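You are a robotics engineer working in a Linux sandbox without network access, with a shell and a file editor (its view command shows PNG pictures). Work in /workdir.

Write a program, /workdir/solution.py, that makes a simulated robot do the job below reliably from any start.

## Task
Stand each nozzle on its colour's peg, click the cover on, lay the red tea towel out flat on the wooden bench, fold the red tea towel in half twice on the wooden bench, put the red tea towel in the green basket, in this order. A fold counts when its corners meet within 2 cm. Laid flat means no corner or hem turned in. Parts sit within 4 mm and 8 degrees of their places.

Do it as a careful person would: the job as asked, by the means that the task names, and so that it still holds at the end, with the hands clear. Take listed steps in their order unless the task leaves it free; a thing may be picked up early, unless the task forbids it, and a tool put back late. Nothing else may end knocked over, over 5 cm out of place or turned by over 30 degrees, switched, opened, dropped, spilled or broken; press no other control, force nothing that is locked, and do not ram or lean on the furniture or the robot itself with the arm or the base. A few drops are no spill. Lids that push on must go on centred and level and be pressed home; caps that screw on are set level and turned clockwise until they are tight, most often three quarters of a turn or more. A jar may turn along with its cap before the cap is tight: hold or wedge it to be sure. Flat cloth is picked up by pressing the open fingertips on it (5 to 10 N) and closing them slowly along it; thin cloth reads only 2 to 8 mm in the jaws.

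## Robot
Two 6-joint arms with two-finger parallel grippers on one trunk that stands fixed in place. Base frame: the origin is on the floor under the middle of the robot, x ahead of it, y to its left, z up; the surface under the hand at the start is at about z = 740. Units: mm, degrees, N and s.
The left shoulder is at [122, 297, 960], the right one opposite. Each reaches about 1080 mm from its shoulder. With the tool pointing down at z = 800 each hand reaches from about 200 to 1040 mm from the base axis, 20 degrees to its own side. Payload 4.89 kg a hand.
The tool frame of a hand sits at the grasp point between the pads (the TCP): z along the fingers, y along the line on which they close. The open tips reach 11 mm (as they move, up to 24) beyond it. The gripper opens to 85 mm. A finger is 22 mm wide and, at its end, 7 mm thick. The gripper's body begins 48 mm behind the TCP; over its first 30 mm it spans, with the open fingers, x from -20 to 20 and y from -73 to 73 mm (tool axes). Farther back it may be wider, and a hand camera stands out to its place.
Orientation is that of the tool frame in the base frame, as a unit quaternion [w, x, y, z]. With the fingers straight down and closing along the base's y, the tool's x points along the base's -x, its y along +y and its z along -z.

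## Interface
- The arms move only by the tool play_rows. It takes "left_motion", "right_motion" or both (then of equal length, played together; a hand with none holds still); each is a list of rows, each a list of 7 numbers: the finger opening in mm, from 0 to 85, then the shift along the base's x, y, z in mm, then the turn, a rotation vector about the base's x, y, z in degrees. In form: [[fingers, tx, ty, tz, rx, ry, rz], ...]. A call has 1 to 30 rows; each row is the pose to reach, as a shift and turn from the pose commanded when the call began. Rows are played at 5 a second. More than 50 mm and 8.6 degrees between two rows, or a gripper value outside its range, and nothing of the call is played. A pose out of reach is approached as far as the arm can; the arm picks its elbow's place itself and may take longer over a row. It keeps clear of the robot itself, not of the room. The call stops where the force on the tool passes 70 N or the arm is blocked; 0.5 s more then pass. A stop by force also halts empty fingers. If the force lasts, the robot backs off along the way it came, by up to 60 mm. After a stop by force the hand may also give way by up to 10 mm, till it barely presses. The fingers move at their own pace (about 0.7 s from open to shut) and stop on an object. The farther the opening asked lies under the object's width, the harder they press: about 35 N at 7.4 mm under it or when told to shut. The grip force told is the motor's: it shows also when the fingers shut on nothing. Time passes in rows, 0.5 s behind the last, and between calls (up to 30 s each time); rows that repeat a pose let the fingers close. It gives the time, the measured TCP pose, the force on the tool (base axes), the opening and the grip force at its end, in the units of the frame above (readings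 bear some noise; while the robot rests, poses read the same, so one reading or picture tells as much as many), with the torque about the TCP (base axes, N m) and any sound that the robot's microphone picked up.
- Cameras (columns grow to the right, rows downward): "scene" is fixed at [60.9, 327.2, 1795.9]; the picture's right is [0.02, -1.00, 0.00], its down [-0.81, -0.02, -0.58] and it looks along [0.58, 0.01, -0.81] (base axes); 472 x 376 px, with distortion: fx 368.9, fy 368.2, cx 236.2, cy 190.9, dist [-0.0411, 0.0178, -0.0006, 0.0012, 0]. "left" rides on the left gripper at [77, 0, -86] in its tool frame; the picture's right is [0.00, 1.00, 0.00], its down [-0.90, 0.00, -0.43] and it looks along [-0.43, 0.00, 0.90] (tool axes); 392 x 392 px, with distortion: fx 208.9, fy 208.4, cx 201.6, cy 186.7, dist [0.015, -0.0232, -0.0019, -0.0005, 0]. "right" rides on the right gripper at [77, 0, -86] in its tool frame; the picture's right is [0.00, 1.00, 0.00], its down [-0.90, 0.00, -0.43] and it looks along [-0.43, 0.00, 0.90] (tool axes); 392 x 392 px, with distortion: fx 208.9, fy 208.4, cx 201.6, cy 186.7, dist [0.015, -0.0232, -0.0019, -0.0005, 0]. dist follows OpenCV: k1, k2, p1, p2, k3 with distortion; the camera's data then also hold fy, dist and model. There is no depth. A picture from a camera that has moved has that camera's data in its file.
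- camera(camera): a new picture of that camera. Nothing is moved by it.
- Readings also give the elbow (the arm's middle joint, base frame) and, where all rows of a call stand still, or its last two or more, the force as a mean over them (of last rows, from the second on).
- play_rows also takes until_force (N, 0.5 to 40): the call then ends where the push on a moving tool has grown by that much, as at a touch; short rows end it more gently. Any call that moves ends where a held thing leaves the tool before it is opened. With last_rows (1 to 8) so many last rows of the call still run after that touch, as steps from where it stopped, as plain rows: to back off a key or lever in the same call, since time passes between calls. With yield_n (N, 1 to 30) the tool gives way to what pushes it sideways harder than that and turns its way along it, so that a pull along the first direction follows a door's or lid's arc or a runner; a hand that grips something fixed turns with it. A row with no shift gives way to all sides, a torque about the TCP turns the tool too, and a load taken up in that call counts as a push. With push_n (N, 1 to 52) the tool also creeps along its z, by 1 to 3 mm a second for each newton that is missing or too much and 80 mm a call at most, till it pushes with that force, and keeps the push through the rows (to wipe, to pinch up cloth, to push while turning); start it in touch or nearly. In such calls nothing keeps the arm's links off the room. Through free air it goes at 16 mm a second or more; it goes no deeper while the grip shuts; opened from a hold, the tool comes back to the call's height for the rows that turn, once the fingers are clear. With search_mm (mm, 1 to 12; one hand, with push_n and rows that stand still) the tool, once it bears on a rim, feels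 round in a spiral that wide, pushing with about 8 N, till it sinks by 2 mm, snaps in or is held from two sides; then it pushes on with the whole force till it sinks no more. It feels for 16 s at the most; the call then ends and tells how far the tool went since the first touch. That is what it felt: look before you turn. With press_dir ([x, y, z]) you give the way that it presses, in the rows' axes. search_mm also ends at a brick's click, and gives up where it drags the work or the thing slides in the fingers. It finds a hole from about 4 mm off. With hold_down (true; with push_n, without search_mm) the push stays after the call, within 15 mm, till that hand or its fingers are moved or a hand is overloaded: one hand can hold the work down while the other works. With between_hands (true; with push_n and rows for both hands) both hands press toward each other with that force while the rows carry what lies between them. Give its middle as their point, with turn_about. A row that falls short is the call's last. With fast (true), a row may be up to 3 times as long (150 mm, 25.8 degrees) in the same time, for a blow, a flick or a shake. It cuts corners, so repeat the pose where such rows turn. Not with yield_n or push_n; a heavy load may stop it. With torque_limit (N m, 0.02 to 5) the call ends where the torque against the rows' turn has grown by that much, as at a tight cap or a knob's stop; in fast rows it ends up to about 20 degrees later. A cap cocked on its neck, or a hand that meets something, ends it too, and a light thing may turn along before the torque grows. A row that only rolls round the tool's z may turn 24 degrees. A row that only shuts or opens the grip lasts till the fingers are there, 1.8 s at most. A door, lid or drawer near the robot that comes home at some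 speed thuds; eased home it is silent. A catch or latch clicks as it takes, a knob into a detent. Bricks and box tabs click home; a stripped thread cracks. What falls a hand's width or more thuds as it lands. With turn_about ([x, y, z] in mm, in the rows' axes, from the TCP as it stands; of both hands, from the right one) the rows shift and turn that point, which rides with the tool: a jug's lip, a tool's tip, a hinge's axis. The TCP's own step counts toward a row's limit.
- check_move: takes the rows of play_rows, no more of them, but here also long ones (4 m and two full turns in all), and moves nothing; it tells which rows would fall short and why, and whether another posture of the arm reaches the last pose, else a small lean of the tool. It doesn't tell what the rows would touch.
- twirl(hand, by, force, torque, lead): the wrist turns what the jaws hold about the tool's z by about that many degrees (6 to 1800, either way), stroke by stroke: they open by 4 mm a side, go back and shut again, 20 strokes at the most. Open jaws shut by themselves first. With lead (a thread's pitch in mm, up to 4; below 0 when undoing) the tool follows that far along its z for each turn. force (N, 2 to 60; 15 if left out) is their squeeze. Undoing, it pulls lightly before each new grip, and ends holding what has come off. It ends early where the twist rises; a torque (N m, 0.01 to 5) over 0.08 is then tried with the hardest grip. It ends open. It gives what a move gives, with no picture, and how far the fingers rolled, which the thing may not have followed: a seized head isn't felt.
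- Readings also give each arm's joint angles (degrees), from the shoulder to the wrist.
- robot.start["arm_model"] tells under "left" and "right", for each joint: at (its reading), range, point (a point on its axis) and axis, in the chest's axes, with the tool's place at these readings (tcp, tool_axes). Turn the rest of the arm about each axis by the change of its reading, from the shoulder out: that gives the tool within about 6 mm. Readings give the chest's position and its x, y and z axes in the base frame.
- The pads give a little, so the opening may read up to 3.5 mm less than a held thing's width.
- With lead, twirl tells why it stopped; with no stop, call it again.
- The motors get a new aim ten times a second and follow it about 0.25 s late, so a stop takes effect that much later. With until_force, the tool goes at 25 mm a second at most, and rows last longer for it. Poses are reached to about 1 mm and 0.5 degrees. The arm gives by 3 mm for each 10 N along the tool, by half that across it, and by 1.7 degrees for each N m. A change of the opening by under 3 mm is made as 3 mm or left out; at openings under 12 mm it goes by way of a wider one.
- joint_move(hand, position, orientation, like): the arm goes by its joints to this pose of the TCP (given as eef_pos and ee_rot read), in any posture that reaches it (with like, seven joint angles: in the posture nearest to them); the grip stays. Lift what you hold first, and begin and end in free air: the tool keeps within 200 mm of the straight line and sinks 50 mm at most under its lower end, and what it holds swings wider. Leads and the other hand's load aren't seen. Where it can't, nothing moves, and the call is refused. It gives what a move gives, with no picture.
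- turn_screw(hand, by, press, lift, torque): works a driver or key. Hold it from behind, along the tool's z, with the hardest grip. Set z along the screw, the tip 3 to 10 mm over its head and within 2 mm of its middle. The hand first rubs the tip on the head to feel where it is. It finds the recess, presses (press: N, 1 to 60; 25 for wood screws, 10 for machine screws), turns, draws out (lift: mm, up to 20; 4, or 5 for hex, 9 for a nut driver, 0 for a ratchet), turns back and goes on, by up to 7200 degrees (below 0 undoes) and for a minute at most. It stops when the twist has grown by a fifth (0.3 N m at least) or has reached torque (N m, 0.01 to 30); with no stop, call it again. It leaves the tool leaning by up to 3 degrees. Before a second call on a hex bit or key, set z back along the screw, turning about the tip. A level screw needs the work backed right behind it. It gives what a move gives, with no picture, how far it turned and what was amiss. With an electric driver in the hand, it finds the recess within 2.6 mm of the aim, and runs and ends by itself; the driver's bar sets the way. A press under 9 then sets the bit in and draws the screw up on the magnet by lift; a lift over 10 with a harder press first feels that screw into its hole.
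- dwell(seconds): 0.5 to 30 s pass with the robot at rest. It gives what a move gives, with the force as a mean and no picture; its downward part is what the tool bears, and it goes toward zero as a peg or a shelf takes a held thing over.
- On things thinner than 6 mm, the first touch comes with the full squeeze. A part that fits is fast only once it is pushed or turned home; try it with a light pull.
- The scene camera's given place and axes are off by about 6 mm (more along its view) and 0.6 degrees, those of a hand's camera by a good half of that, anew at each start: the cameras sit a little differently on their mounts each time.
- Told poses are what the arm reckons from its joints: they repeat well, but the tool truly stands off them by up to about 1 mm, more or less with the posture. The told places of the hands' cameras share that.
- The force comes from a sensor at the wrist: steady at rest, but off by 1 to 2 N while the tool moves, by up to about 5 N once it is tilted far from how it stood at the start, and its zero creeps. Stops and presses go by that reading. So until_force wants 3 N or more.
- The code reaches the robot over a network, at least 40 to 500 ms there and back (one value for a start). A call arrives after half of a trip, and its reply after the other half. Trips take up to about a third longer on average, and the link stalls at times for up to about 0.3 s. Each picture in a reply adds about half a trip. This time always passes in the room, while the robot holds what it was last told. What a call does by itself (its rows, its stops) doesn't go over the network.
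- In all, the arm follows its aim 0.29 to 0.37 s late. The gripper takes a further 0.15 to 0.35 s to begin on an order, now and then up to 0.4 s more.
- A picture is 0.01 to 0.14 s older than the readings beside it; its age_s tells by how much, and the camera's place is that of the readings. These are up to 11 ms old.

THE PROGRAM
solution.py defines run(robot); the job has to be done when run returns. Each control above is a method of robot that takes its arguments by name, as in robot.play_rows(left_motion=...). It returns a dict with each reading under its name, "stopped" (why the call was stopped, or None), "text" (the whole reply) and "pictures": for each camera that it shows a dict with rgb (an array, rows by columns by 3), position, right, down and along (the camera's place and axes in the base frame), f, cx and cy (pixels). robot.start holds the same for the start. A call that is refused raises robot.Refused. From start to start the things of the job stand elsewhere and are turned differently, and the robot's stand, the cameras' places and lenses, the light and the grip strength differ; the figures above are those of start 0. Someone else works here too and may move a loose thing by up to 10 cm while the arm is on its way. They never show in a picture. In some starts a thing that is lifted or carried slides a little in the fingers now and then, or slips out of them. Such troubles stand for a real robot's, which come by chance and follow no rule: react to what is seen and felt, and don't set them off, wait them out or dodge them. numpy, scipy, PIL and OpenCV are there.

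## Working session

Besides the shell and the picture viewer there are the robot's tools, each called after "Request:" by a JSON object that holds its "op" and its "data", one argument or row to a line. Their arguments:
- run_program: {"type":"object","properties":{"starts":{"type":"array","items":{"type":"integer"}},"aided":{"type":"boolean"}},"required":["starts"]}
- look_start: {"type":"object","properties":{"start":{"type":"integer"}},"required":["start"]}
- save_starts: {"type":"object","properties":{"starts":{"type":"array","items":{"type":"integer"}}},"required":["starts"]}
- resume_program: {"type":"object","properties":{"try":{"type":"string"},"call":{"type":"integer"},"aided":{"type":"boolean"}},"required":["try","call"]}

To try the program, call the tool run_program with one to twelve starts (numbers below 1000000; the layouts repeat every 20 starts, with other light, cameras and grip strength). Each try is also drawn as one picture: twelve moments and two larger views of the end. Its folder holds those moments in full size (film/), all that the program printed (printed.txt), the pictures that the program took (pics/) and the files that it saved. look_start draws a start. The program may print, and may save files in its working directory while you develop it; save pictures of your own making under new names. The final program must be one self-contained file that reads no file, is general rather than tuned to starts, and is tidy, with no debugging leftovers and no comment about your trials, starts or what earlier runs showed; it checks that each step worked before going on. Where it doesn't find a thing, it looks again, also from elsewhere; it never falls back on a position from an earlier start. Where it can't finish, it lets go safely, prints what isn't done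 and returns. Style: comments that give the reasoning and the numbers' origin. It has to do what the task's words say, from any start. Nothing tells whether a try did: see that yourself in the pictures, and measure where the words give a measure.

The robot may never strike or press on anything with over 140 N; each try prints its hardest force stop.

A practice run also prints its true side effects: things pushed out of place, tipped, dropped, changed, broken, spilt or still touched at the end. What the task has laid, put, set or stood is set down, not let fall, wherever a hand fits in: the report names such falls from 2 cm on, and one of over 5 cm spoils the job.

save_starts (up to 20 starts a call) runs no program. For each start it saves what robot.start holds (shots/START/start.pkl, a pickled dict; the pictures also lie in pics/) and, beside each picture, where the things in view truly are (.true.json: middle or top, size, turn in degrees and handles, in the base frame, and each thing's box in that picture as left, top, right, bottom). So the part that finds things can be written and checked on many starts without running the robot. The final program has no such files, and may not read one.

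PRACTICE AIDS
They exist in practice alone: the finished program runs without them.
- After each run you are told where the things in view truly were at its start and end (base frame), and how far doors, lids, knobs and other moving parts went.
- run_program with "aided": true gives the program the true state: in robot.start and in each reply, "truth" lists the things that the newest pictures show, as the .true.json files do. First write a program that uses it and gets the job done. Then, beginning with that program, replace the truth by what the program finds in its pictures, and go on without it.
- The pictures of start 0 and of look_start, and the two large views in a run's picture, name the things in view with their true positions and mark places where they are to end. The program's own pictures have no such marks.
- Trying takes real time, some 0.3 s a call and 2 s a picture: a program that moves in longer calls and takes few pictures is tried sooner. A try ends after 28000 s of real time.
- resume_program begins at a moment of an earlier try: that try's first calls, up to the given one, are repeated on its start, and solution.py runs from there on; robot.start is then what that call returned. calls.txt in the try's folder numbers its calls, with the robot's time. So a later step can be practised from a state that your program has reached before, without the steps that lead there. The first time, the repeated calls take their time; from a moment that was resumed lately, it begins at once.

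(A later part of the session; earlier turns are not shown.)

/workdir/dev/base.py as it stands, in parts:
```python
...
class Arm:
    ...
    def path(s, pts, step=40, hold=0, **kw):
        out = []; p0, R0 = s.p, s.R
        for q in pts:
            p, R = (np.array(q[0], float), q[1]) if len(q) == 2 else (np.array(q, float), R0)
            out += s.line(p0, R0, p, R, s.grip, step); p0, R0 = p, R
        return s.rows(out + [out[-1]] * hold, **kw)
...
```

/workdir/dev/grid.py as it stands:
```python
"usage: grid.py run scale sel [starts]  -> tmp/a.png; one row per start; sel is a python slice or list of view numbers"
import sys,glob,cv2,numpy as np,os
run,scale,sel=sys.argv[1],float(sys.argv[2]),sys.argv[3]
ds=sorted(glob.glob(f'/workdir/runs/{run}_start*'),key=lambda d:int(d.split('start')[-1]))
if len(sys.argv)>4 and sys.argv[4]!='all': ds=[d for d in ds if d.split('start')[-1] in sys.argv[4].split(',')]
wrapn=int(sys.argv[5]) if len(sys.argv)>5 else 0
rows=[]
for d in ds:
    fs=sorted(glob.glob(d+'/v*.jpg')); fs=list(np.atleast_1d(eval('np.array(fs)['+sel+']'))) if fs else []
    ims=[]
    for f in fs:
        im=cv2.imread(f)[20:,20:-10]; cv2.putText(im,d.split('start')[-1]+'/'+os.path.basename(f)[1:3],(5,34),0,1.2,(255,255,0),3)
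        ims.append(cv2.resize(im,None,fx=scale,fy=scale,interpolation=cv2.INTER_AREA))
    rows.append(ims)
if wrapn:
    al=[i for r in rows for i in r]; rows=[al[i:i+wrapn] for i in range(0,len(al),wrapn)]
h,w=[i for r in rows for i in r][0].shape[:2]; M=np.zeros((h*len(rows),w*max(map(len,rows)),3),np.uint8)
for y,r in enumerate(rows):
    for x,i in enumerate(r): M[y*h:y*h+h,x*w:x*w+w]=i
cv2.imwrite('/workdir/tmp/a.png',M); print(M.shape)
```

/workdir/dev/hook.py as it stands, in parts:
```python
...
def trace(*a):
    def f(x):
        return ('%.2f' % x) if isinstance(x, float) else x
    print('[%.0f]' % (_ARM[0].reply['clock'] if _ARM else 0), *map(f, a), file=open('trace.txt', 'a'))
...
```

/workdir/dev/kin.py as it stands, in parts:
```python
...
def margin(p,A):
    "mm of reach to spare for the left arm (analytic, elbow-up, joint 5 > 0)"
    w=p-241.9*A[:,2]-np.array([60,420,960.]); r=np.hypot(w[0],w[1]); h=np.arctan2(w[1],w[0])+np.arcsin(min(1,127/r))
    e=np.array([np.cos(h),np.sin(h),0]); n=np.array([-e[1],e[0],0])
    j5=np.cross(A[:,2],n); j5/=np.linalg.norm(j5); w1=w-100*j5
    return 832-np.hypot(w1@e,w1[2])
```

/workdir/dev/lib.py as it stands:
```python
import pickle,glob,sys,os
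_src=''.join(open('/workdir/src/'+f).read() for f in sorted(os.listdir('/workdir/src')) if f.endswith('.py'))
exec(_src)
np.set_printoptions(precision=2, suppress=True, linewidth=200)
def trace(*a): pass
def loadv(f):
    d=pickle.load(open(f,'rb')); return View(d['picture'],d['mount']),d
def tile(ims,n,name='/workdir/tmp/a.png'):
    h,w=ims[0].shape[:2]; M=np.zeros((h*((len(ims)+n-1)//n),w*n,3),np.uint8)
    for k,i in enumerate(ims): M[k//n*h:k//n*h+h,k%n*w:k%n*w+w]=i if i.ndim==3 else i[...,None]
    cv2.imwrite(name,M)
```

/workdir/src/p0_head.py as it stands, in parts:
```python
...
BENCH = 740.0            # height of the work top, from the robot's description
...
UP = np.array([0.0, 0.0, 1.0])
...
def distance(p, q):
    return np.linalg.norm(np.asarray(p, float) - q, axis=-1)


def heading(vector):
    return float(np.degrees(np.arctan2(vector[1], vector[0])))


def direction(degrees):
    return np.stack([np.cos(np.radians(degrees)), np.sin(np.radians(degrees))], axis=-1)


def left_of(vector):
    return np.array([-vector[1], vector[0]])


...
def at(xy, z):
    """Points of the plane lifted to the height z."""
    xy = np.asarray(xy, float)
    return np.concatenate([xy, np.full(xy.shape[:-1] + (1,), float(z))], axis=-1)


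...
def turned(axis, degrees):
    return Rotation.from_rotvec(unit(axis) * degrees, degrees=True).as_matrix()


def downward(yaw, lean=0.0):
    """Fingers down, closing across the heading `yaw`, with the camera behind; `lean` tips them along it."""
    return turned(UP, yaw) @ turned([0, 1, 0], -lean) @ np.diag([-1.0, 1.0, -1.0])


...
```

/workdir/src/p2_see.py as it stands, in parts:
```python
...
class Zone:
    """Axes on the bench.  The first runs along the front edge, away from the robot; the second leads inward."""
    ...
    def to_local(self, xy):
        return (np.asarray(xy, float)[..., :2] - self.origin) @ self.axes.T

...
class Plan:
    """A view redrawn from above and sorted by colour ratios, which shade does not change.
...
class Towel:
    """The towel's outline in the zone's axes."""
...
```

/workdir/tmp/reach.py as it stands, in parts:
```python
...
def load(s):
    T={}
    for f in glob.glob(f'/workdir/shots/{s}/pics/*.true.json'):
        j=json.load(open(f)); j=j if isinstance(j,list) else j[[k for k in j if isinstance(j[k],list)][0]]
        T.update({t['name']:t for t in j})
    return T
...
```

Request:
{"op": "run_program", "data": {
  "starts": [2,3,4,5,6,11,16,19],
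  "aided": true
}}

```text
start 2: the program ran to its end; ended at 163 s after 78 calls; force stops 0; side effects: none; picture: runs/028_start2/film.png
truly, at the start (base frame, mm): red piping nozzle middle [477.0, 339.0, 766.0], turned -135.0 degrees; orange piping nozzle middle [368.0, 363.0, 766.0], turned -135.0 degrees; yellow piping nozzle middle [544.0, 272.0, 766.0], turned -135.0 degrees; green piping nozzle middle [410.0, 406.0, 766.0], turned -135.0 degrees; blue piping nozzle middle [502.0, 229.0, 766.0], turned -135.0 degrees; purple piping nozzle middle [435.0, 296.0, 766.0], turned -135.0 degrees; case cover middle [504.0, 476.0, 784.0], turned -135.0 degrees; red tea towel middle [741.0, 601.0, 759.0], its own corners [[838.0, 602.0, 741.0], [822.0, 529.0, 741.0], [622.0, 643.0, 741.0], [749.0, 747.0, 741.0]], 26% lying open; wooden bench top [890.0, 468.0, 740.0], turned -135.0 degrees; towel basket top [915.0, 792.0, 744.0], turned -145.0 degrees; nozzle tray middle [511.0, 373.0, 746.0], turned -135.0 degrees; nozzle case middle [614.0, 366.0, 765.0], turned -135.0 degrees; nozzle leaflet middle [868.0, 74.0, 873.0], turned -138.0 degrees
truly, at the end (base frame, mm): red piping nozzle middle [477.0, 339.0, 766.0], turned -135.0 degrees; orange piping nozzle middle [368.0, 363.0, 766.0], turned -135.0 degrees; yellow piping nozzle middle [544.0, 272.0, 766.0], turned -135.0 degrees; green piping nozzle middle [410.0, 406.0, 766.0], turned -135.0 degrees; blue piping nozzle middle [502.0, 229.0, 766.0], turned -135.0 degrees; purple piping nozzle middle [435.0, 296.0, 766.0], turned -135.0 degrees; case cover middle [504.0, 476.0, 784.0], turned -135.0 degrees; red tea towel middle [760.0, 580.0, 741.0], its own corners [[1012.0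, 528.0, 741.0], [802.0, 325.0, 742.0], [504.0, 632.0, 748.0], [716.0, 831.0, 741.0]], 99% lying open; wooden bench top [890.0, 468.0, 740.0], turned -135.0 degrees; towel basket top [945.0, 821.0, 744.0], turned -145.0 degrees; nozzle case middle [614.0, 366.0, 765.0], turned -135.0 degrees

start 3: the program ran to its end; ended at 121 s after 52 calls; force stops 0; side effects: none; picture: runs/028_start3/film.png
truly, at the start (base frame, mm): red piping nozzle middle [477.0, 197.0, 766.0], turned -135.0 degrees; orange piping nozzle middle [368.0, 222.0, 766.0], turned -135.0 degrees; yellow piping nozzle middle [544.0, 130.0, 766.0], turned -135.0 degrees; green piping nozzle middle [410.0, 264.0, 766.0], turned -135.0 degrees; blue piping nozzle middle [502.0, 88.0, 766.0], turned -135.0 degrees; purple piping nozzle middle [435.0, 155.0, 766.0], turned -135.0 degrees; case cover middle [504.0, 334.0, 784.0], turned -135.0 degrees; red tea towel middle [741.0, 460.0, 759.0], its own corners [[838.0, 461.0, 741.0], [822.0, 387.0, 741.0], [622.0, 502.0, 741.0], [749.0, 606.0, 741.0]], 26% lying open; wooden bench top [890.0, 327.0, 740.0], turned -135.0 degrees; towel basket top [1032.0, 706.0, 744.0], turned -139.0 degrees; nozzle leaflet middle [855.0, -64.0, 873.0], turned -138.0 degrees; nozzle case middle [614.0, 224.0, 765.0], turned -135.0 degrees; nozzle tray middle [511.0, 231.0, 746.0], turned -135.0 degrees
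truly, at the end (base frame, mm): red piping nozzle middle [477.0, 197.0, 766.0], turned -135.0 degrees; orange piping nozzle middle [368.0, 222.0, 766.0], turned -135.0 degrees; yellow piping nozzle middle [544.0, 130.0, 766.0], turned -135.0 degrees; green piping nozzle middle [410.0, 264.0, 766.0], turned -135.0 degrees; blue piping nozzle middle [502.0, 88.0, 766.0], turned -135.0 degrees; purple piping nozzle middle [435.0, 155.0, 766.0], turned -135.0 degrees; case cover middle [504.0, 334.0, 784.0], turned -135.0 degrees; red tea towel middle [776.0, 448.0, 742.0], its own corners [[1031.0, 393.0, 741.0], [817.0, 193.0, 741.0], [521.0, 507.0, 741.0], [735.0, 700.0, 741.0]], 97% lying open; wooden bench top [890.0, 327.0, 740.0], turned -135.0 degrees; towel basket top [1032.0, 706.0, 744.0], turned -139.0 degrees; nozzle case middle [614.0, 224.0, 765.0], turned -135.0 degrees

start 4: the program ran to its end; ended at 282 s after 124 calls; force stops 0; side effects: none; picture: runs/028_start4/film.png
truly, at the start (base frame, mm): red piping nozzle middle [477.0, 197.0, 766.0], turned -135.0 degrees; orange piping nozzle middle [368.0, 222.0, 766.0], turned -135.0 degrees; yellow piping nozzle middle [544.0, 130.0, 766.0], turned -135.0 degrees; green piping nozzle middle [410.0, 264.0, 766.0], turned -135.0 degrees; blue piping nozzle middle [502.0, 88.0, 766.0], turned -135.0 degrees; purple piping nozzle middle [435.0, 155.0, 766.0], turned -135.0 degrees; case cover middle [504.0, 334.0, 784.0], turned -135.0 degrees; red tea towel middle [741.0, 460.0, 759.0], its own corners [[838.0, 461.0, 741.0], [822.0, 387.0, 741.0], [622.0, 502.0, 741.0], [749.0, 606.0, 741.0]], 26% lying open; wooden bench top [890.0, 327.0, 740.0], turned -135.0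 degrees; towel basket top [1017.0, 717.0, 744.0], turned -127.0 degrees; nozzle leaflet middle [805.0, -74.0, 873.0], turned -140.0 degrees; nozzle case middle [614.0, 224.0, 765.0], turned -135.0 degrees; nozzle tray middle [511.0, 231.0, 746.0], turned -135.0 degrees
truly, at the end (base frame, mm): red piping nozzle middle [477.0, 197.0, 766.0], turned -135.0 degrees; orange piping nozzle middle [368.0, 222.0, 766.0], turned -135.0 degrees; yellow piping nozzle middle [544.0, 130.0, 766.0], turned -135.0 degrees; green piping nozzle middle [410.0, 264.0, 766.0], turned -135.0 degrees; blue piping nozzle middle [502.0, 88.0, 766.0], turned -135.0 degrees; purple piping nozzle middle [435.0, 155.0, 766.0], turned -135.0 degrees; case cover middle [504.0, 334.0, 784.0], turned -135.0 degrees; red tea towel middle [769.0, 438.0, 742.0], its own corners [[1026.0, 385.0, 747.0], [816.0, 182.0, 742.0], [510.0, 490.0, 747.0], [722.0, 692.0, 741.0]], 98% lying open; wooden bench top [890.0, 327.0, 740.0], turned -135.0 degrees; towel basket top [1017.0, 717.0, 744.0], turned -127.0 degrees; nozzle case middle [614.0, 224.0, 765.0], turned -135.0 degrees

start 5: the program ran to its end; ended at 113 s after 52 calls; force stops 0; side effects: none; picture: runs/028_start5/film.png
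truly, at the start (base frame, mm): red piping nozzle middle [513.0, 91.0, 766.0], turned -135.0 degrees; orange piping nozzle middle [403.0, 116.0, 766.0], turned -135.0 degrees; yellow piping nozzle middle [580.0, 24.0, 766.0], turned -135.0 degrees; green piping nozzle middle [445.0, 158.0, 766.0], turned -135.0 degrees; blue piping nozzle middle [537.0, -18.0, 766.0], turned -135.0 degrees; purple piping nozzle middle [470.0, 49.0, 766.0], turned -135.0 degrees; case cover middle [540.0, 228.0, 784.0], turned -135.0 degrees; red tea towel middle [777.0, 354.0, 759.0], its own corners [[874.0, 355.0, 741.0], [857.0, 281.0, 741.0], [657.0, 396.0, 741.0], [785.0, 500.0, 741.0]], 26% lying open; wooden bench top [925.0, 221.0, 740.0], turned -135.0 degrees; towel basket top [989.0, 544.0, 744.0], turned -133.0 degrees; nozzle case middle [650.0, 118.0, 765.0], turned -135.0 degrees; nozzle tray middle [547.0, 125.0, 746.0], turned -135.0 degrees; nozzle leaflet middle [896.0, -212.0, 873.0], turned -135.0 degrees
truly, at the end (base frame, mm): red piping nozzle middle [513.0, 91.0, 766.0], turned -135.0 degrees; orange piping nozzle middle [403.0, 116.0, 766.0], turned -135.0 degrees; yellow piping nozzle middle [580.0, 24.0, 766.0], turned -135.0 degrees; green piping nozzle middle [445.0, 158.0, 766.0], turned -135.0 degrees; blue piping nozzle middle [537.0, -18.0, 766.0], turned -135.0 degrees; purple piping nozzle middle [470.0, 49.0, 766.0], turned -135.0 degrees; case cover middle [540.0, 228.0, 784.0], turned -135.0 degrees; red tea towel middle [800.0, 334.0, 741.0], its own corners [[1059.0, 281.0, 741.0], [844.0, 80.0, 741.0], [543.0, 389.0, 746.0], [757.0, 588.0, 741.0]], 99% lying open; wooden bench top [925.0, 221.0, 740.0], turned -135.0 degrees; towel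 basket top [989.0, 544.0, 744.0], turned -133.0 degrees; nozzle case middle [650.0, 118.0, 765.0], turned -135.0 degrees

start 6: the program ran to its end; ended at 304 s after 129 calls; force stops 0; side effects: none; picture: runs/028_start6/film.png
truly, at the start (base frame, mm): red piping nozzle middle [477.0, 197.0, 766.0], turned -135.0 degrees; orange piping nozzle middle [368.0, 222.0, 766.0], turned -135.0 degrees; yellow piping nozzle middle [544.0, 130.0, 766.0], turned -135.0 degrees; green piping nozzle middle [410.0, 264.0, 766.0], turned -135.0 degrees; blue piping nozzle middle [502.0, 88.0, 766.0], turned -135.0 degrees; purple piping nozzle middle [435.0, 155.0, 766.0], turned -135.0 degrees; case cover middle [504.0, 334.0, 784.0], turned -135.0 degrees; red tea towel middle [741.0, 460.0, 759.0], its own corners [[838.0, 461.0, 741.0], [822.0, 387.0, 741.0], [622.0, 502.0, 741.0], [749.0, 606.0, 741.0]], 26% lying open; wooden bench top [890.0, 327.0, 740.0], turned -135.0 degrees; towel basket top [938.0, 671.0, 744.0], turned -139.0 degrees; nozzle case middle [614.0, 224.0, 765.0], turned -135.0 degrees; nozzle tray middle [511.0, 231.0, 746.0], turned -135.0 degrees; nozzle leaflet middle [866.0, -12.0, 873.0], turned -133.0 degrees
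truly, at the end (base frame, mm): red piping nozzle middle [477.0, 197.0, 766.0], turned -135.0 degrees; orange piping nozzle middle [368.0, 222.0, 766.0], turned -135.0 degrees; yellow piping nozzle middle [544.0, 130.0, 766.0], turned -135.0 degrees; green piping nozzle middle [410.0, 264.0, 766.0], turned -135.0 degrees; blue piping nozzle middle [502.0, 88.0, 766.0], turned -135.0 degrees; purple piping nozzle middle [435.0, 155.0, 766.0], turned -135.0 degrees; case cover middle [504.0, 334.0, 784.0], turned -135.0 degrees; red tea towel middle [763.0, 434.0, 742.0], its own corners [[1019.0, 379.0, 746.0], [805.0, 181.0, 741.0], [508.0, 488.0, 749.0], [718.0, 686.0, 741.0]], 96% lying open; wooden bench top [890.0, 327.0, 740.0], turned -135.0 degrees; towel basket top [938.0, 671.0, 744.0], turned -139.0 degrees; nozzle case middle [614.0, 224.0, 765.0], turned -135.0 degrees

start 11: the program ran to its end; ended at 257 s after 116 calls; force stops 0; side effects: towel basket was pushed out of place; picture: runs/028_start11/film.png
truly, at the start (base frame, mm): red piping nozzle middle [583.0, 233.0, 766.0], turned -135.0 degrees; orange piping nozzle middle [474.0, 257.0, 766.0], turned -135.0 degrees; yellow piping nozzle middle [651.0, 165.0, 766.0], turned -135.0 degrees; green piping nozzle middle [516.0, 300.0, 766.0], turned -135.0 degrees; blue piping nozzle middle [608.0, 123.0, 766.0], turned -135.0 degrees; purple piping nozzle middle [541.0, 190.0, 766.0], turned -135.0 degrees; case cover middle [610.0, 370.0, 784.0], turned -135.0 degrees; red tea towel middle [846.0, 495.0, 759.0], its own corners [[944.0, 497.0, 741.0], [928.0, 422.0, 741.0], [731.0, 543.0, 741.0], [847.0, 643.0, 741.0]], 26% lying open; wooden bench top [996.0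, 362.0, 740.0], turned -135.0 degrees; towel basket top [1039.0, 665.0, 744.0], turned -111.0 degrees; nozzle tray middle [617.0, 267.0, 746.0], turned -135.0 degrees; nozzle case middle [721.0, 260.0, 765.0], turned -135.0 degrees
truly, at the end (base frame, mm): red piping nozzle middle [583.0, 233.0, 766.0], turned -135.0 degrees; orange piping nozzle middle [474.0, 257.0, 766.0], turned -135.0 degrees; yellow piping nozzle middle [651.0, 165.0, 766.0], turned -135.0 degrees; green piping nozzle middle [516.0, 300.0, 766.0], turned -135.0 degrees; blue piping nozzle middle [608.0, 123.0, 766.0], turned -135.0 degrees; purple piping nozzle middle [541.0, 190.0, 766.0], turned -135.0 degrees; case cover middle [610.0, 370.0, 784.0], turned -135.0 degrees; red tea towel middle [873.0, 473.0, 741.0], its own corners [[1129.0, 415.0, 741.0], [916.0, 218.0, 741.0], [620.0, 533.0, 741.0], [832.0, 725.0, 741.0]], 99% lying open; wooden bench top [996.0, 362.0, 740.0], turned -135.0 degrees; towel basket top [1084.0, 710.0, 744.0], turned -111.0 degrees; nozzle case middle [721.0, 260.0, 765.0], turned -135.0 degrees

start 16: the program ran to its end; ended at 154 s after 72 calls; force stops 0; side effects: none; picture: runs/028_start16/film.png
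truly, at the start (base frame, mm): red piping nozzle middle [548.0, 268.0, 766.0], turned -135.0 degrees; orange piping nozzle middle [438.0, 293.0, 766.0], turned -135.0 degrees; yellow piping nozzle middle [615.0, 201.0, 766.0], turned -135.0 degrees; green piping nozzle middle [481.0, 335.0, 766.0], turned -135.0 degrees; blue piping nozzle middle [573.0, 158.0, 766.0], turned -135.0 degrees; purple piping nozzle middle [506.0, 226.0, 766.0], turned -135.0 degrees; case cover middle [575.0, 405.0, 784.0], turned -135.0 degrees; red tea towel middle [812.0, 530.0, 759.0], its own corners [[909.0, 532.0, 741.0], [893.0, 458.0, 741.0], [693.0, 573.0, 741.0], [820.0, 677.0, 741.0]], 26% lying open; wooden bench top [960.0, 397.0, 740.0], turned -135.0 degrees; towel basket top [1008.0, 721.0, 744.0], turned -119.0 degrees; nozzle leaflet middle [919.0, 23.0, 873.0], turned -136.0 degrees; nozzle tray middle [582.0, 302.0, 746.0], turned -135.0 degrees
truly, at the end (base frame, mm): red piping nozzle middle [548.0, 268.0, 766.0], turned -135.0 degrees; orange piping nozzle middle [438.0, 293.0, 766.0], turned -135.0 degrees; yellow piping nozzle middle [615.0, 201.0, 766.0], turned -135.0 degrees; green piping nozzle middle [481.0, 335.0, 766.0], turned -135.0 degrees; blue piping nozzle middle [573.0, 158.0, 766.0], turned -135.0 degrees; purple piping nozzle middle [506.0, 226.0, 766.0], turned -135.0 degrees; case cover middle [575.0, 405.0, 784.0], turned -135.0 degrees; red tea towel middle [827.0, 508.0, 742.0], its own corners [[1086.0, 448.0, 745.0], [871.0, 255.0, 741.0], [570.0, 561.0, 743.0], [786.0, 761.0, 741.0]], 98% lying open; wooden bench top [960.0, 397.0, 740.0], turned -135.0 degrees; towel basket top [1032.0, 744.0, 744.0], turned -119.0 degrees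; nozzle case middle [685.0, 295.0, 765.0], turned -135.0 degrees

start 19: the program ran to its end; ended at 263 s after 126 calls; force stops 0; side effects: none; picture: runs/028_start19/film.png
truly, at the start (base frame, mm): red piping nozzle middle [548.0, 127.0, 766.0], turned -135.0 degrees; orange piping nozzle middle [438.0, 151.0, 766.0], turned -135.0 degrees; yellow piping nozzle middle [615.0, 59.0, 766.0], turned -135.0 degrees; green piping nozzle middle [481.0, 194.0, 766.0], turned -135.0 degrees; blue piping nozzle middle [573.0, 17.0, 766.0], turned -135.0 degrees; purple piping nozzle middle [506.0, 84.0, 766.0], turned -135.0 degrees; case cover middle [575.0, 264.0, 784.0], turned -135.0 degrees; red tea towel middle [812.0, 389.0, 759.0], its own corners [[909.0, 390.0, 741.0], [893.0, 317.0, 741.0], [693.0, 431.0, 741.0], [820.0, 535.0, 741.0]], 26% lying open; wooden bench top [960.0, 256.0, 740.0], turned -135.0 degrees; towel basket top [970.0, 573.0, 744.0], turned -129.0 degrees; nozzle leaflet middle [905.0, -156.0, 873.0], turned -140.0 degrees; nozzle tray middle [582.0, 161.0, 746.0], turned -135.0 degrees; nozzle case middle [685.0, 153.0, 765.0], turned -135.0 degrees
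truly, at the end (base frame, mm): red piping nozzle middle [548.0, 127.0, 766.0], turned -135.0 degrees; orange piping nozzle middle [438.0, 151.0, 766.0], turned -135.0 degrees; yellow piping nozzle middle [615.0, 59.0, 766.0], turned -135.0 degrees; green piping nozzle middle [481.0, 194.0, 766.0], turned -135.0 degrees; blue piping nozzle middle [573.0, 17.0, 766.0], turned -135.0 degrees; purple piping nozzle middle [506.0, 84.0, 766.0], turned -135.0 degrees; case cover middle [575.0, 264.0, 784.0], turned -135.0 degrees; red tea towel middle [836.0, 364.0, 741.0], its own corners [[1093.0, 322.0, 741.0], [888.0, 110.0, 741.0], [581.0, 397.0, 747.0], [774.0, 618.0, 741.0]], 99% lying open; wooden bench top [960.0, 256.0, 740.0], turned -135.0 degrees; towel basket top [1003.0, 605.0, 744.0], turned -130.0 degrees; nozzle case middle [685.0, 153.0, 765.0], turned -135.0 degrees
```

```bash
cd /workdir && cat > dev/sum.py <<'E'
import sys,glob,re
for d in sorted(glob.glob(f'/workdir/runs/{sys.argv[1]}_start*'),key=lambda d:int(d.split('start')[-1])):
    L=open(d+'/trace.txt').read().splitlines(); o=[]
    for l in L:
        m=re.match(r'\[\d+\] TOWEL (\d+) (\S+) .*\] ([\d.]+) (\d+) seen ([\d.]+)',l)
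        if m and m[2]!='find_edge': o.append('%s%d/%d'%(m[2][:2],100*float(m[3]),100*float(m[5])))
        if ' pull ' in l and 'False' in l: o.append('X')
    print(d.split('start')[-1],' '.join(o))
E
python3 dev/sum.py 028; grep -h BASKET runs/028_start*/trace.txt; python3 dev/grid.py 028 0.24 "1:14" 4,6,11,19,2
```

```text
2 __26/25 la26/24 sp48/45 sp46/44 sp75/75 sp95/96 sm96/97 sm93/95 sm97/97 sm99/99
3 __26/24 la26/24 sp49/45 sp43/40 sp75/73 sp95/95 sm97/98
4 __26/24 la26/25 sp46/43 sp45/42 sp77/77 sp84/84 sm84/86 sm91/92 sm91/92 sm94/95 sm92/93 sm95/96 sm92/94 sp80/79 sp60/58 sp89/88 sp85/86 sm94/96 sm98/100
5 __26/25 la26/25 sp48/46 sp47/44 sp77/75 sp98/98 sm99/101
6 __26/24 la26/25 sp50/47 sp41/38 sp67/67 sp81/82 sm86/88 sm93/96 sm94/97 sm95/98 sm95/98 sm96/98 sm97/99 sp80/79 sp57/57 sp75/75 sp81/83 sm91/94 sm96/98 sm96/100
11 __26/22 la26/24 sp43/39 sp43/40 sp70/67 sp92/91 sm92/93 sm90/90 sm93/94 sm91/91 sm92/93 sm91/92 sm93/93 sp75/73 sp52/49 sp83/80 sp98/98 sm99/99
16 __26/18 la26/24 sp48/46 X sp48/44 sp44/41 sp76/74 sp94/95 sm96/97 sm98/98
19 __26/25 la26/24 sp49/47 sp47/45 sp48/45 sp83/82 sm95/95 sm95/97 sm96/98 sm95/97 sm95/96 sm95/97 sm94/96 sp80/79 sp59/57 sp59/57 sp90/89 sm99/100 sm99/101 sm99/100
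[29] BASKET [282.1 214.6] [241.4 308.4] [5.  0.1] -0.39 zone [ -34.6 -395.5] -44.42 -147.00
[40] BASKET [344.9 215.2] [245.3 308.5] [4.2 0.1] -0.17 zone [ -34.6 -395.5] -44.42 -147.00
[32] BASKET [301.9 204.7] [244.  309.8] [ 7.8 -1.6] 0.54 zone [ -32.6 -399. ] -44.53 -148.00
[43] BASKET [333.1 205.5] [246.3 308.6] [ 5.8 -1.7] 0.36 zone [ -32.6 -399. ] -44.53 -148.00
[32] BASKET [267.4 182.4] [242.2 309.1] [ 5.8 -0.1] -0.53 zone [ -31.2 -398.3] -44.73 -149.00
[41] BASKET [313.3 183.8] [246.3 309.1] [5.8 0.4] 0.47 zone [ -31.2 -398.3] -44.73 -149.00
[38] BASKET [282.5 188.3] [242.6 308.4] [2.8 1. ] -0.48 zone [ -33.2 -398.4] -44.94 -148.00
[49] BASKET [323.6 188.4] [246.2 308.3] [2.1 0.4] -0.29 zone [ -33.2 -398.4] -44.94 -148.00
[38] BASKET [409.6 235.4] [256.4 310. ] [8.3 1.1] 0.92 zone [ -35.3 -397.7] -44.41 -147.00
[31] BASKET [402.  213.7] [252.5 309.3] [ 5.7 -0. ] 0.53 zone [ -31.7 -398. ] -44.74 -151.00
[32] BASKET [311.5 216.2] [245.7 309.8] [4.9 0.4] -0.82 zone [ -32.8 -399.1] -45.03 -149.00
[33] BASKET [319.1 192.6] [248.  312.2] [9.9 2.1] -0.26 zone [ -32.5 -399. ] -44.86 -150.00
(625, 1898, 3)
```

View /workdir/tmp/a.png

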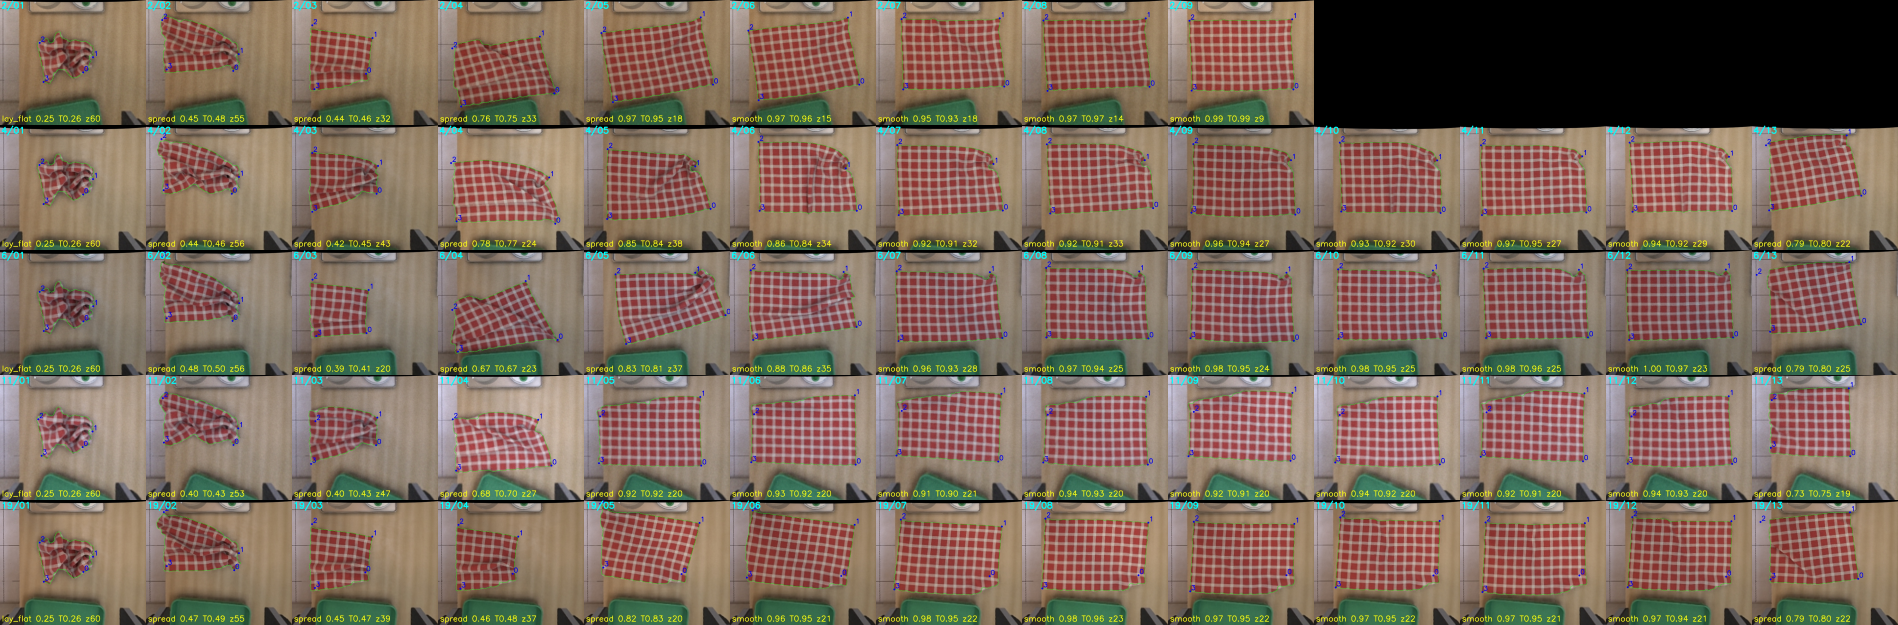

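```bash
cd /workdir && sed -n '/TOWEL 6 /,/TOWEL 12 /p' runs/028_start11/trace.txt | cut -c1-200; echo; sed -n '/TOWEL 6 /,/TOWEL 11 /p' runs/028_start19/trace.txt | cut -c1-200
```

```text
[125] TOWEL 6 smooth [[144, 443], [-145, 441], [-67, 21], [133, 8]] [1, 1, 1, 1] 0.92 20 seen 0.931 442 292 [[-107, 9], [132, 4], [145, 446], [-144, 442]]
[125] lags [-5.5  7.   0.  20. ]
[130] slide [-80.7 229.3] [-106.5  228. ] -4.88 0.00 None [1.5 1.2 3.9] [ 0.1 -0.4 -5.1]
[134] TOWEL 7 smooth [[130, 430], [-151, 442], [-80, 27], [105, 5]] [1, 1, 2, 1] 0.90 21 seen 0.907 436 291 [[-118, 6], [104, 2], [133, 432], [-151, 443]]
[134] lags [-7.7 27.4  6.4 11.1]
[140] slide [ 73.2 220.1] [106.5 228. ] 3.84 3.94 None [-1.4 -1.2  4.7] [-0.5 -0.1 -5.1]
[144] TOWEL 8 smooth [[144, 445], [-139, 437], [-65, 27], [135, 8]] [1, 1, 2, 1] 0.93 20 seen 0.940 440 295 [[-105, 17], [134, 5], [146, 445], [-139, 438]]
[144] lags [-1.   5.5  2.5 23.5]
[150] slide [-77.1 231.1] [-106.5  228. ] -4.62 0.00 None [1.2 1.  4.3] [ 1.1  0.3 -5.2]
[154] TOWEL 9 smooth [[128, 431], [-155, 438], [-76, 27], [109, 6]] [1, 1, 2, 1] 0.91 20 seen 0.916 435 293 [[-113, 3], [108, 3], [129, 433], [-154, 439]]
[154] lags [-9.1 26.9  8.  12. ]
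[159] slide [ 73.6 220. ] [106.5 228. ] 2.86 3.90 None [-1.5 -1.2  4.3] [-0. -0. -5.]
[163] TOWEL 10 smooth [[142, 445], [-140, 435], [-63, 27], [135, 8]] [1, 1, 2, 1] 0.92 20 seen 0.938 442 295 [[-102, 16], [135, 4], [145, 446], [-140, 435]]
[163] lags [-2.   5.5  3.4 24.4]
[168] slide [-76.2 229.5] [-106.5  228. ] -5.22 0.00 None [1.  1.4 3.8] [ 0.6 -0.4 -5. ]
[172] TOWEL 11 smooth [[129, 432], [-153, 439], [-75, 30], [111, 7]] [1, 1, 2, 1] 0.91 20 seen 0.920 432 295 [[-112, 6], [110, 4], [130, 434], [-153, 439]]
[172] lags [-7.1 25.4  7.4 13. ]
[177] slide [ 75.1 221. ] [106.5 228. ] 2.71 3.89 None [-1.4 -1.4  4.5] [ 0.4 -0.2 -5.1]
[181] TOWEL 12 smooth [[141, 446], [-142, 432], [-57, 27], [140, 10]] [1, 1, 2, 1] 0.93 20 seen 0.938 442 295 [[-97, 14], [140, 7], [143, 448], [-141, 433]]

[115] TOWEL 6 smooth [[86, 384], [-126, 440], [-186, 15], [94, -9]] [1, 1, 7, -26] 0.95 21 seen 0.958 440 293 [[-186, 12], [107, -11], [128, 405], [-125, 440]]
[115] lags [-11.4  28.2  21.6 -10.1]
[121] slide [ 72.3 199.2] [106.5 228. ] 2.85 0.00 None [-2.   0.1  5.6] [ 0.6 -0.7 -6.1]
[125] TOWEL 7 smooth [[88, 394], [-120, 445], [-148, 24], [143, -4]] [3, 1, 5, 1] 0.95 22 seen 0.976 437 298 [[-147, 21], [145, -9], [130, 428], [-119, 445]]
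[125] lags [-5.8  8.2  7.5 12.2]
[130] slide [-88.4 230.1] [-106.5  228. ] 3.78 0.00 None [0.8 1.4 3.9] [ 0.3  0.8 -6.1]
[134] TOWEL 8 smooth [[83, 405], [-136, 447], [-153, 17], [138, 5]] [1, 1, 5, 1] 0.96 23 seen 0.980 435 302 [[-152, 15], [140, -1], [119, 432], [-136, 447]]
[134] lags [-4.7 16.4  4.8  1.6]
[139] slide [ 84.2 213.4] [106.5 228. ] -2.80 0.00 None [-1.1  0.4  3.6] [-0.8 -0.5 -6. ]
[143] TOWEL 9 smooth [[83, 414], [-130, 447], [-140, 28], [150, 12]] [1, 1, 5, 1] 0.95 22 seen 0.972 435 298 [[-139, 26], [151, 11], [125, 446], [-129, 447]]
[143] lags [ 6.4  7.4 -2.5 11.5]
[148] slide [-89.1 235.6] [-106.5  228. ] 1.39 0.00 None [0.8 0.6 2. ] [ 0.4  0.7 -5.7]
[151] TOWEL 10 smooth [[84, 417], [-142, 443], [-158, 29], [134, 10]] [1, 1, 7, 1] 0.95 22 seen 0.966 432 299 [[-158, 27], [134, 7], [117, 441], [-141, 445]]
[151] lags [ 5.3 20.3  1.3 -4.4]
[157] slide [ 80.2 222.3] [106.5 228. ] -2.29 0.00 None [-0.1 -0.5  4.8] [-1.  -0.1 -6. ]
[160] TOWEL 11 smooth [[85, 418], [-133, 441], [-137, 27], [154, 13]] [1, 1, 5, 1] 0.95 21 seen 0.971 437 301 [[-136, 24], [154, 11], [124, 448], [-132, 442]]
```

```bash
cd /workdir && cat > tmp/c6.py <<'E'
exec(open('/workdir/dev/lib.py').read())
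sys.path.insert(0,'/workdir/tmp'); from reach import load
print(load(3)['wooden bench'], load(3)['nozzle tray'])
for s in (2,3,4,5,6,11,16,19):
    v,d=loadv(f'/workdir/runs/028_start{s}/v01.pkl'); c=np.array(load(s)['wooden bench']['top'][:2]); z=Zone(c+(-33)*direction(45.)-395*direction(-45.),-45.); p=Plan(v,z,BENCH)
    y=p.yellow[230:430,105:135].mean(0); g=p.light[230:430,105:135,1].mean(0); w=d['truth']['red tea towel']
    print(s,'yellow step at',np.argmax(np.diff(y))-14.5,'bright',np.argmax(np.abs(np.diff(g)))-14.5,(np.diff(y)[6:22]*1000).astype(int), d['mount'])
    f=sorted(glob.glob(f'/workdir/runs/028_start{s}/v*.pkl'))[-1]; v,d=loadv(f); t=Towel(Plan(v,z)); c=z.to_local(d['truth']['red tea towel']['own_corners'])
    print('     ',[(q-c[np.argmin(distance(c,q))]).round(1).tolist() for q in t.corners])
E
python3 tmp/c6.py
```

```text
{'name': 'wooden bench', 'top': [890.0, 327.0, 740.0], 'size': [1190.0, 790.0], 'yaw': -135.0} {'name': 'nozzle tray', 'centre': [511.0, 231.0, 746.0], 'size': [290.0, 310.0, 13.0], 'yaw': -135.0, 'tilt': 0, 'foot_top_z': [740.0, 753.0], 'box': [-25, -40, 138, 195]}
2 yellow step at -4.5 bright -4.5 [12 18 24 29 32 31 26 18 11  6  3  1  0  0 -1 -1] [ 3.85 -0.54 -1.53  0.16  0.24  0.12]
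      [[-2.0, -3.2], [-1.6, -3.2], [-0.8, 3.4], [-0.7, -1.0]]
3 yellow step at -2.5 bright -3.5 [ 3  6 10 15 19 22 22 19 15 10  5  2  0  0 -1 -1] [ 0.13 -0.09 -1.11  0.37  0.11  0.06]
      [[0.7, 3.0], [-1.0, -3.5], [2.5, 2.2], [3.2, 3.7]]
4 yellow step at -4.5 bright -4.5 [11 16 23 29 33 33 28 21 12  6  2  0 -1 -1 -1 -1] [-0.58  6.22  1.37  0.09 -0.27 -0.08]
      [[0.4, -1.1], [-0.2, -3.1], [1.8, 3.9], [0.8, 0.8]]
5 yellow step at -5.5 bright -5.5 [15 21 27 31 30 26 19 12  7  3  0  0  0 -1 -1 -2] [1.33 1.85 1.99 0.17 0.03 0.01]
      [[-0.6, -4.3], [0.4, -3.5], [-1.2, 0.9], [-1.2, 1.5]]
6 yellow step at -4.5 bright -6.5 [10 14 18 20 21 18 14 10  6  3  1  0  0  0 -1 -1] [-0.46  0.16  1.26  0.42  0.08  0.05]
      [[0.4, -3.2], [1.9, -2.3], [3.9, 5.6], [0.3, 2.7]]
11 yellow step at -1.5 bright -1.5 [ 2  5  8 12 17 21 24 26 26 23 17 11  6  2  0 -1] [-0.59  0.41 -2.43 -0.19 -0.27 -0.1 ]
      [[0.1, -0.5], [-2.5, -4.1], [1.3, 2.8], [2.1, 2.5]]
16 yellow step at -4.5 bright -5.5 [11 16 21 25 27 25 21 15 10  5  2  0  0 -1 -1 -1] [ 0.22  0.52 -0.57  0.06 -0.02 -0.04]
      [[0.8, 0.6], [-0.2, -4.5], [2.8, -1.0], [3.3, -1.5]]
19 yellow step at -3.5 bright -4.5 [ 8 13 19 26 31 33 30 23 15  8  4  1  0  0 -1 -1] [ 0.99  2.69 -0.27  0.25 -0.35 -0.1 ]
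      [[1.1, -3.0], [1.4, -1.9], [0.5, 0.5], [1.4, 2.1]]
```

```bash
cd /workdir && cat > tmp/k2.py <<'E'
exec(open('/workdir/dev/lib.py').read())
sys.path[:0]=['/workdir/tmp','/workdir/dev']; from reach import load; from kin import margin
def skewed(L, pitch, skew):
    return turned(at(left_of(direction(L)), 0), pitch) @ turned(UP, skew) @ turned(at(direction(L + 90), 0), -90) @ downward(L + 90)
for s in range(20):
    T=load(s); bk=T.get('towel basket')
    if not bk: continue
    p=np.array(bk['top'][:2]); L=left_of(direction(bk['yaw'])); L*=np.sign(L@direction(-45.)); o=[]
    for dev,side in((0,0),(6,10)):
      h=heading(L)+dev; l=direction(h); c=p-side*left_of(l)
      for (d,z,pitch) in ((105,225,20),(105,225,35),(-88,28,45),(-88,28,65)):
        ok=[k for k in range(0,50,5) if margin(at(c+d*l,740+z)-24*skewed(h,pitch,k)[:,2],skewed(h,pitch,k))>22]
        o.append(ok[0] if ok else None)
    print(s,o)
E
python3 tmp/k2.py
```

```text
0 [15, 15, 15, 15, 5, 10, 10, 5]
1 [30, 25, 10, 10, 25, 20, 0, 5]
2 [5, 5, 5, 0, 0, 0, 0, 0]
3 [25, 25, 5, 10, 20, 20, 0, 5]
4 [20, 20, 0, 0, 15, 15, 0, 0]
5 [0, 0, 0, 0, 0, 0, 0, 0]
6 [0, 0, 0, 0, 0, 0, 0, 0]
7 [15, 15, 0, 0, 10, 15, 0, 0]
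8 [0, 0, 0, 0, 0, 0, 0, 0]
9 [0, 0, 0, 0, 0, 0, 0, 0]
10 [15, 20, 15, 15, 10, 15, 5, 5]
11 [20, 25, 0, 0, 15, None, 0, 0]
12 [0, 5, 0, 0, 0, 0, 0, 0]
13 [30, 25, 10, 15, 25, 20, 5, 5]
15 [0, 0, 0, 0, 0, 0, 0, 0]
16 [10, 15, 0, 0, 5, 10, 0, 0]
17 [0, 0, 0, 0, 0, 0, 0, 0]
18 [10, 10, 10, 10, 5, 5, 5, 5]
19 [0, 0, 0, 0, 0, 0, 0, 0]
```

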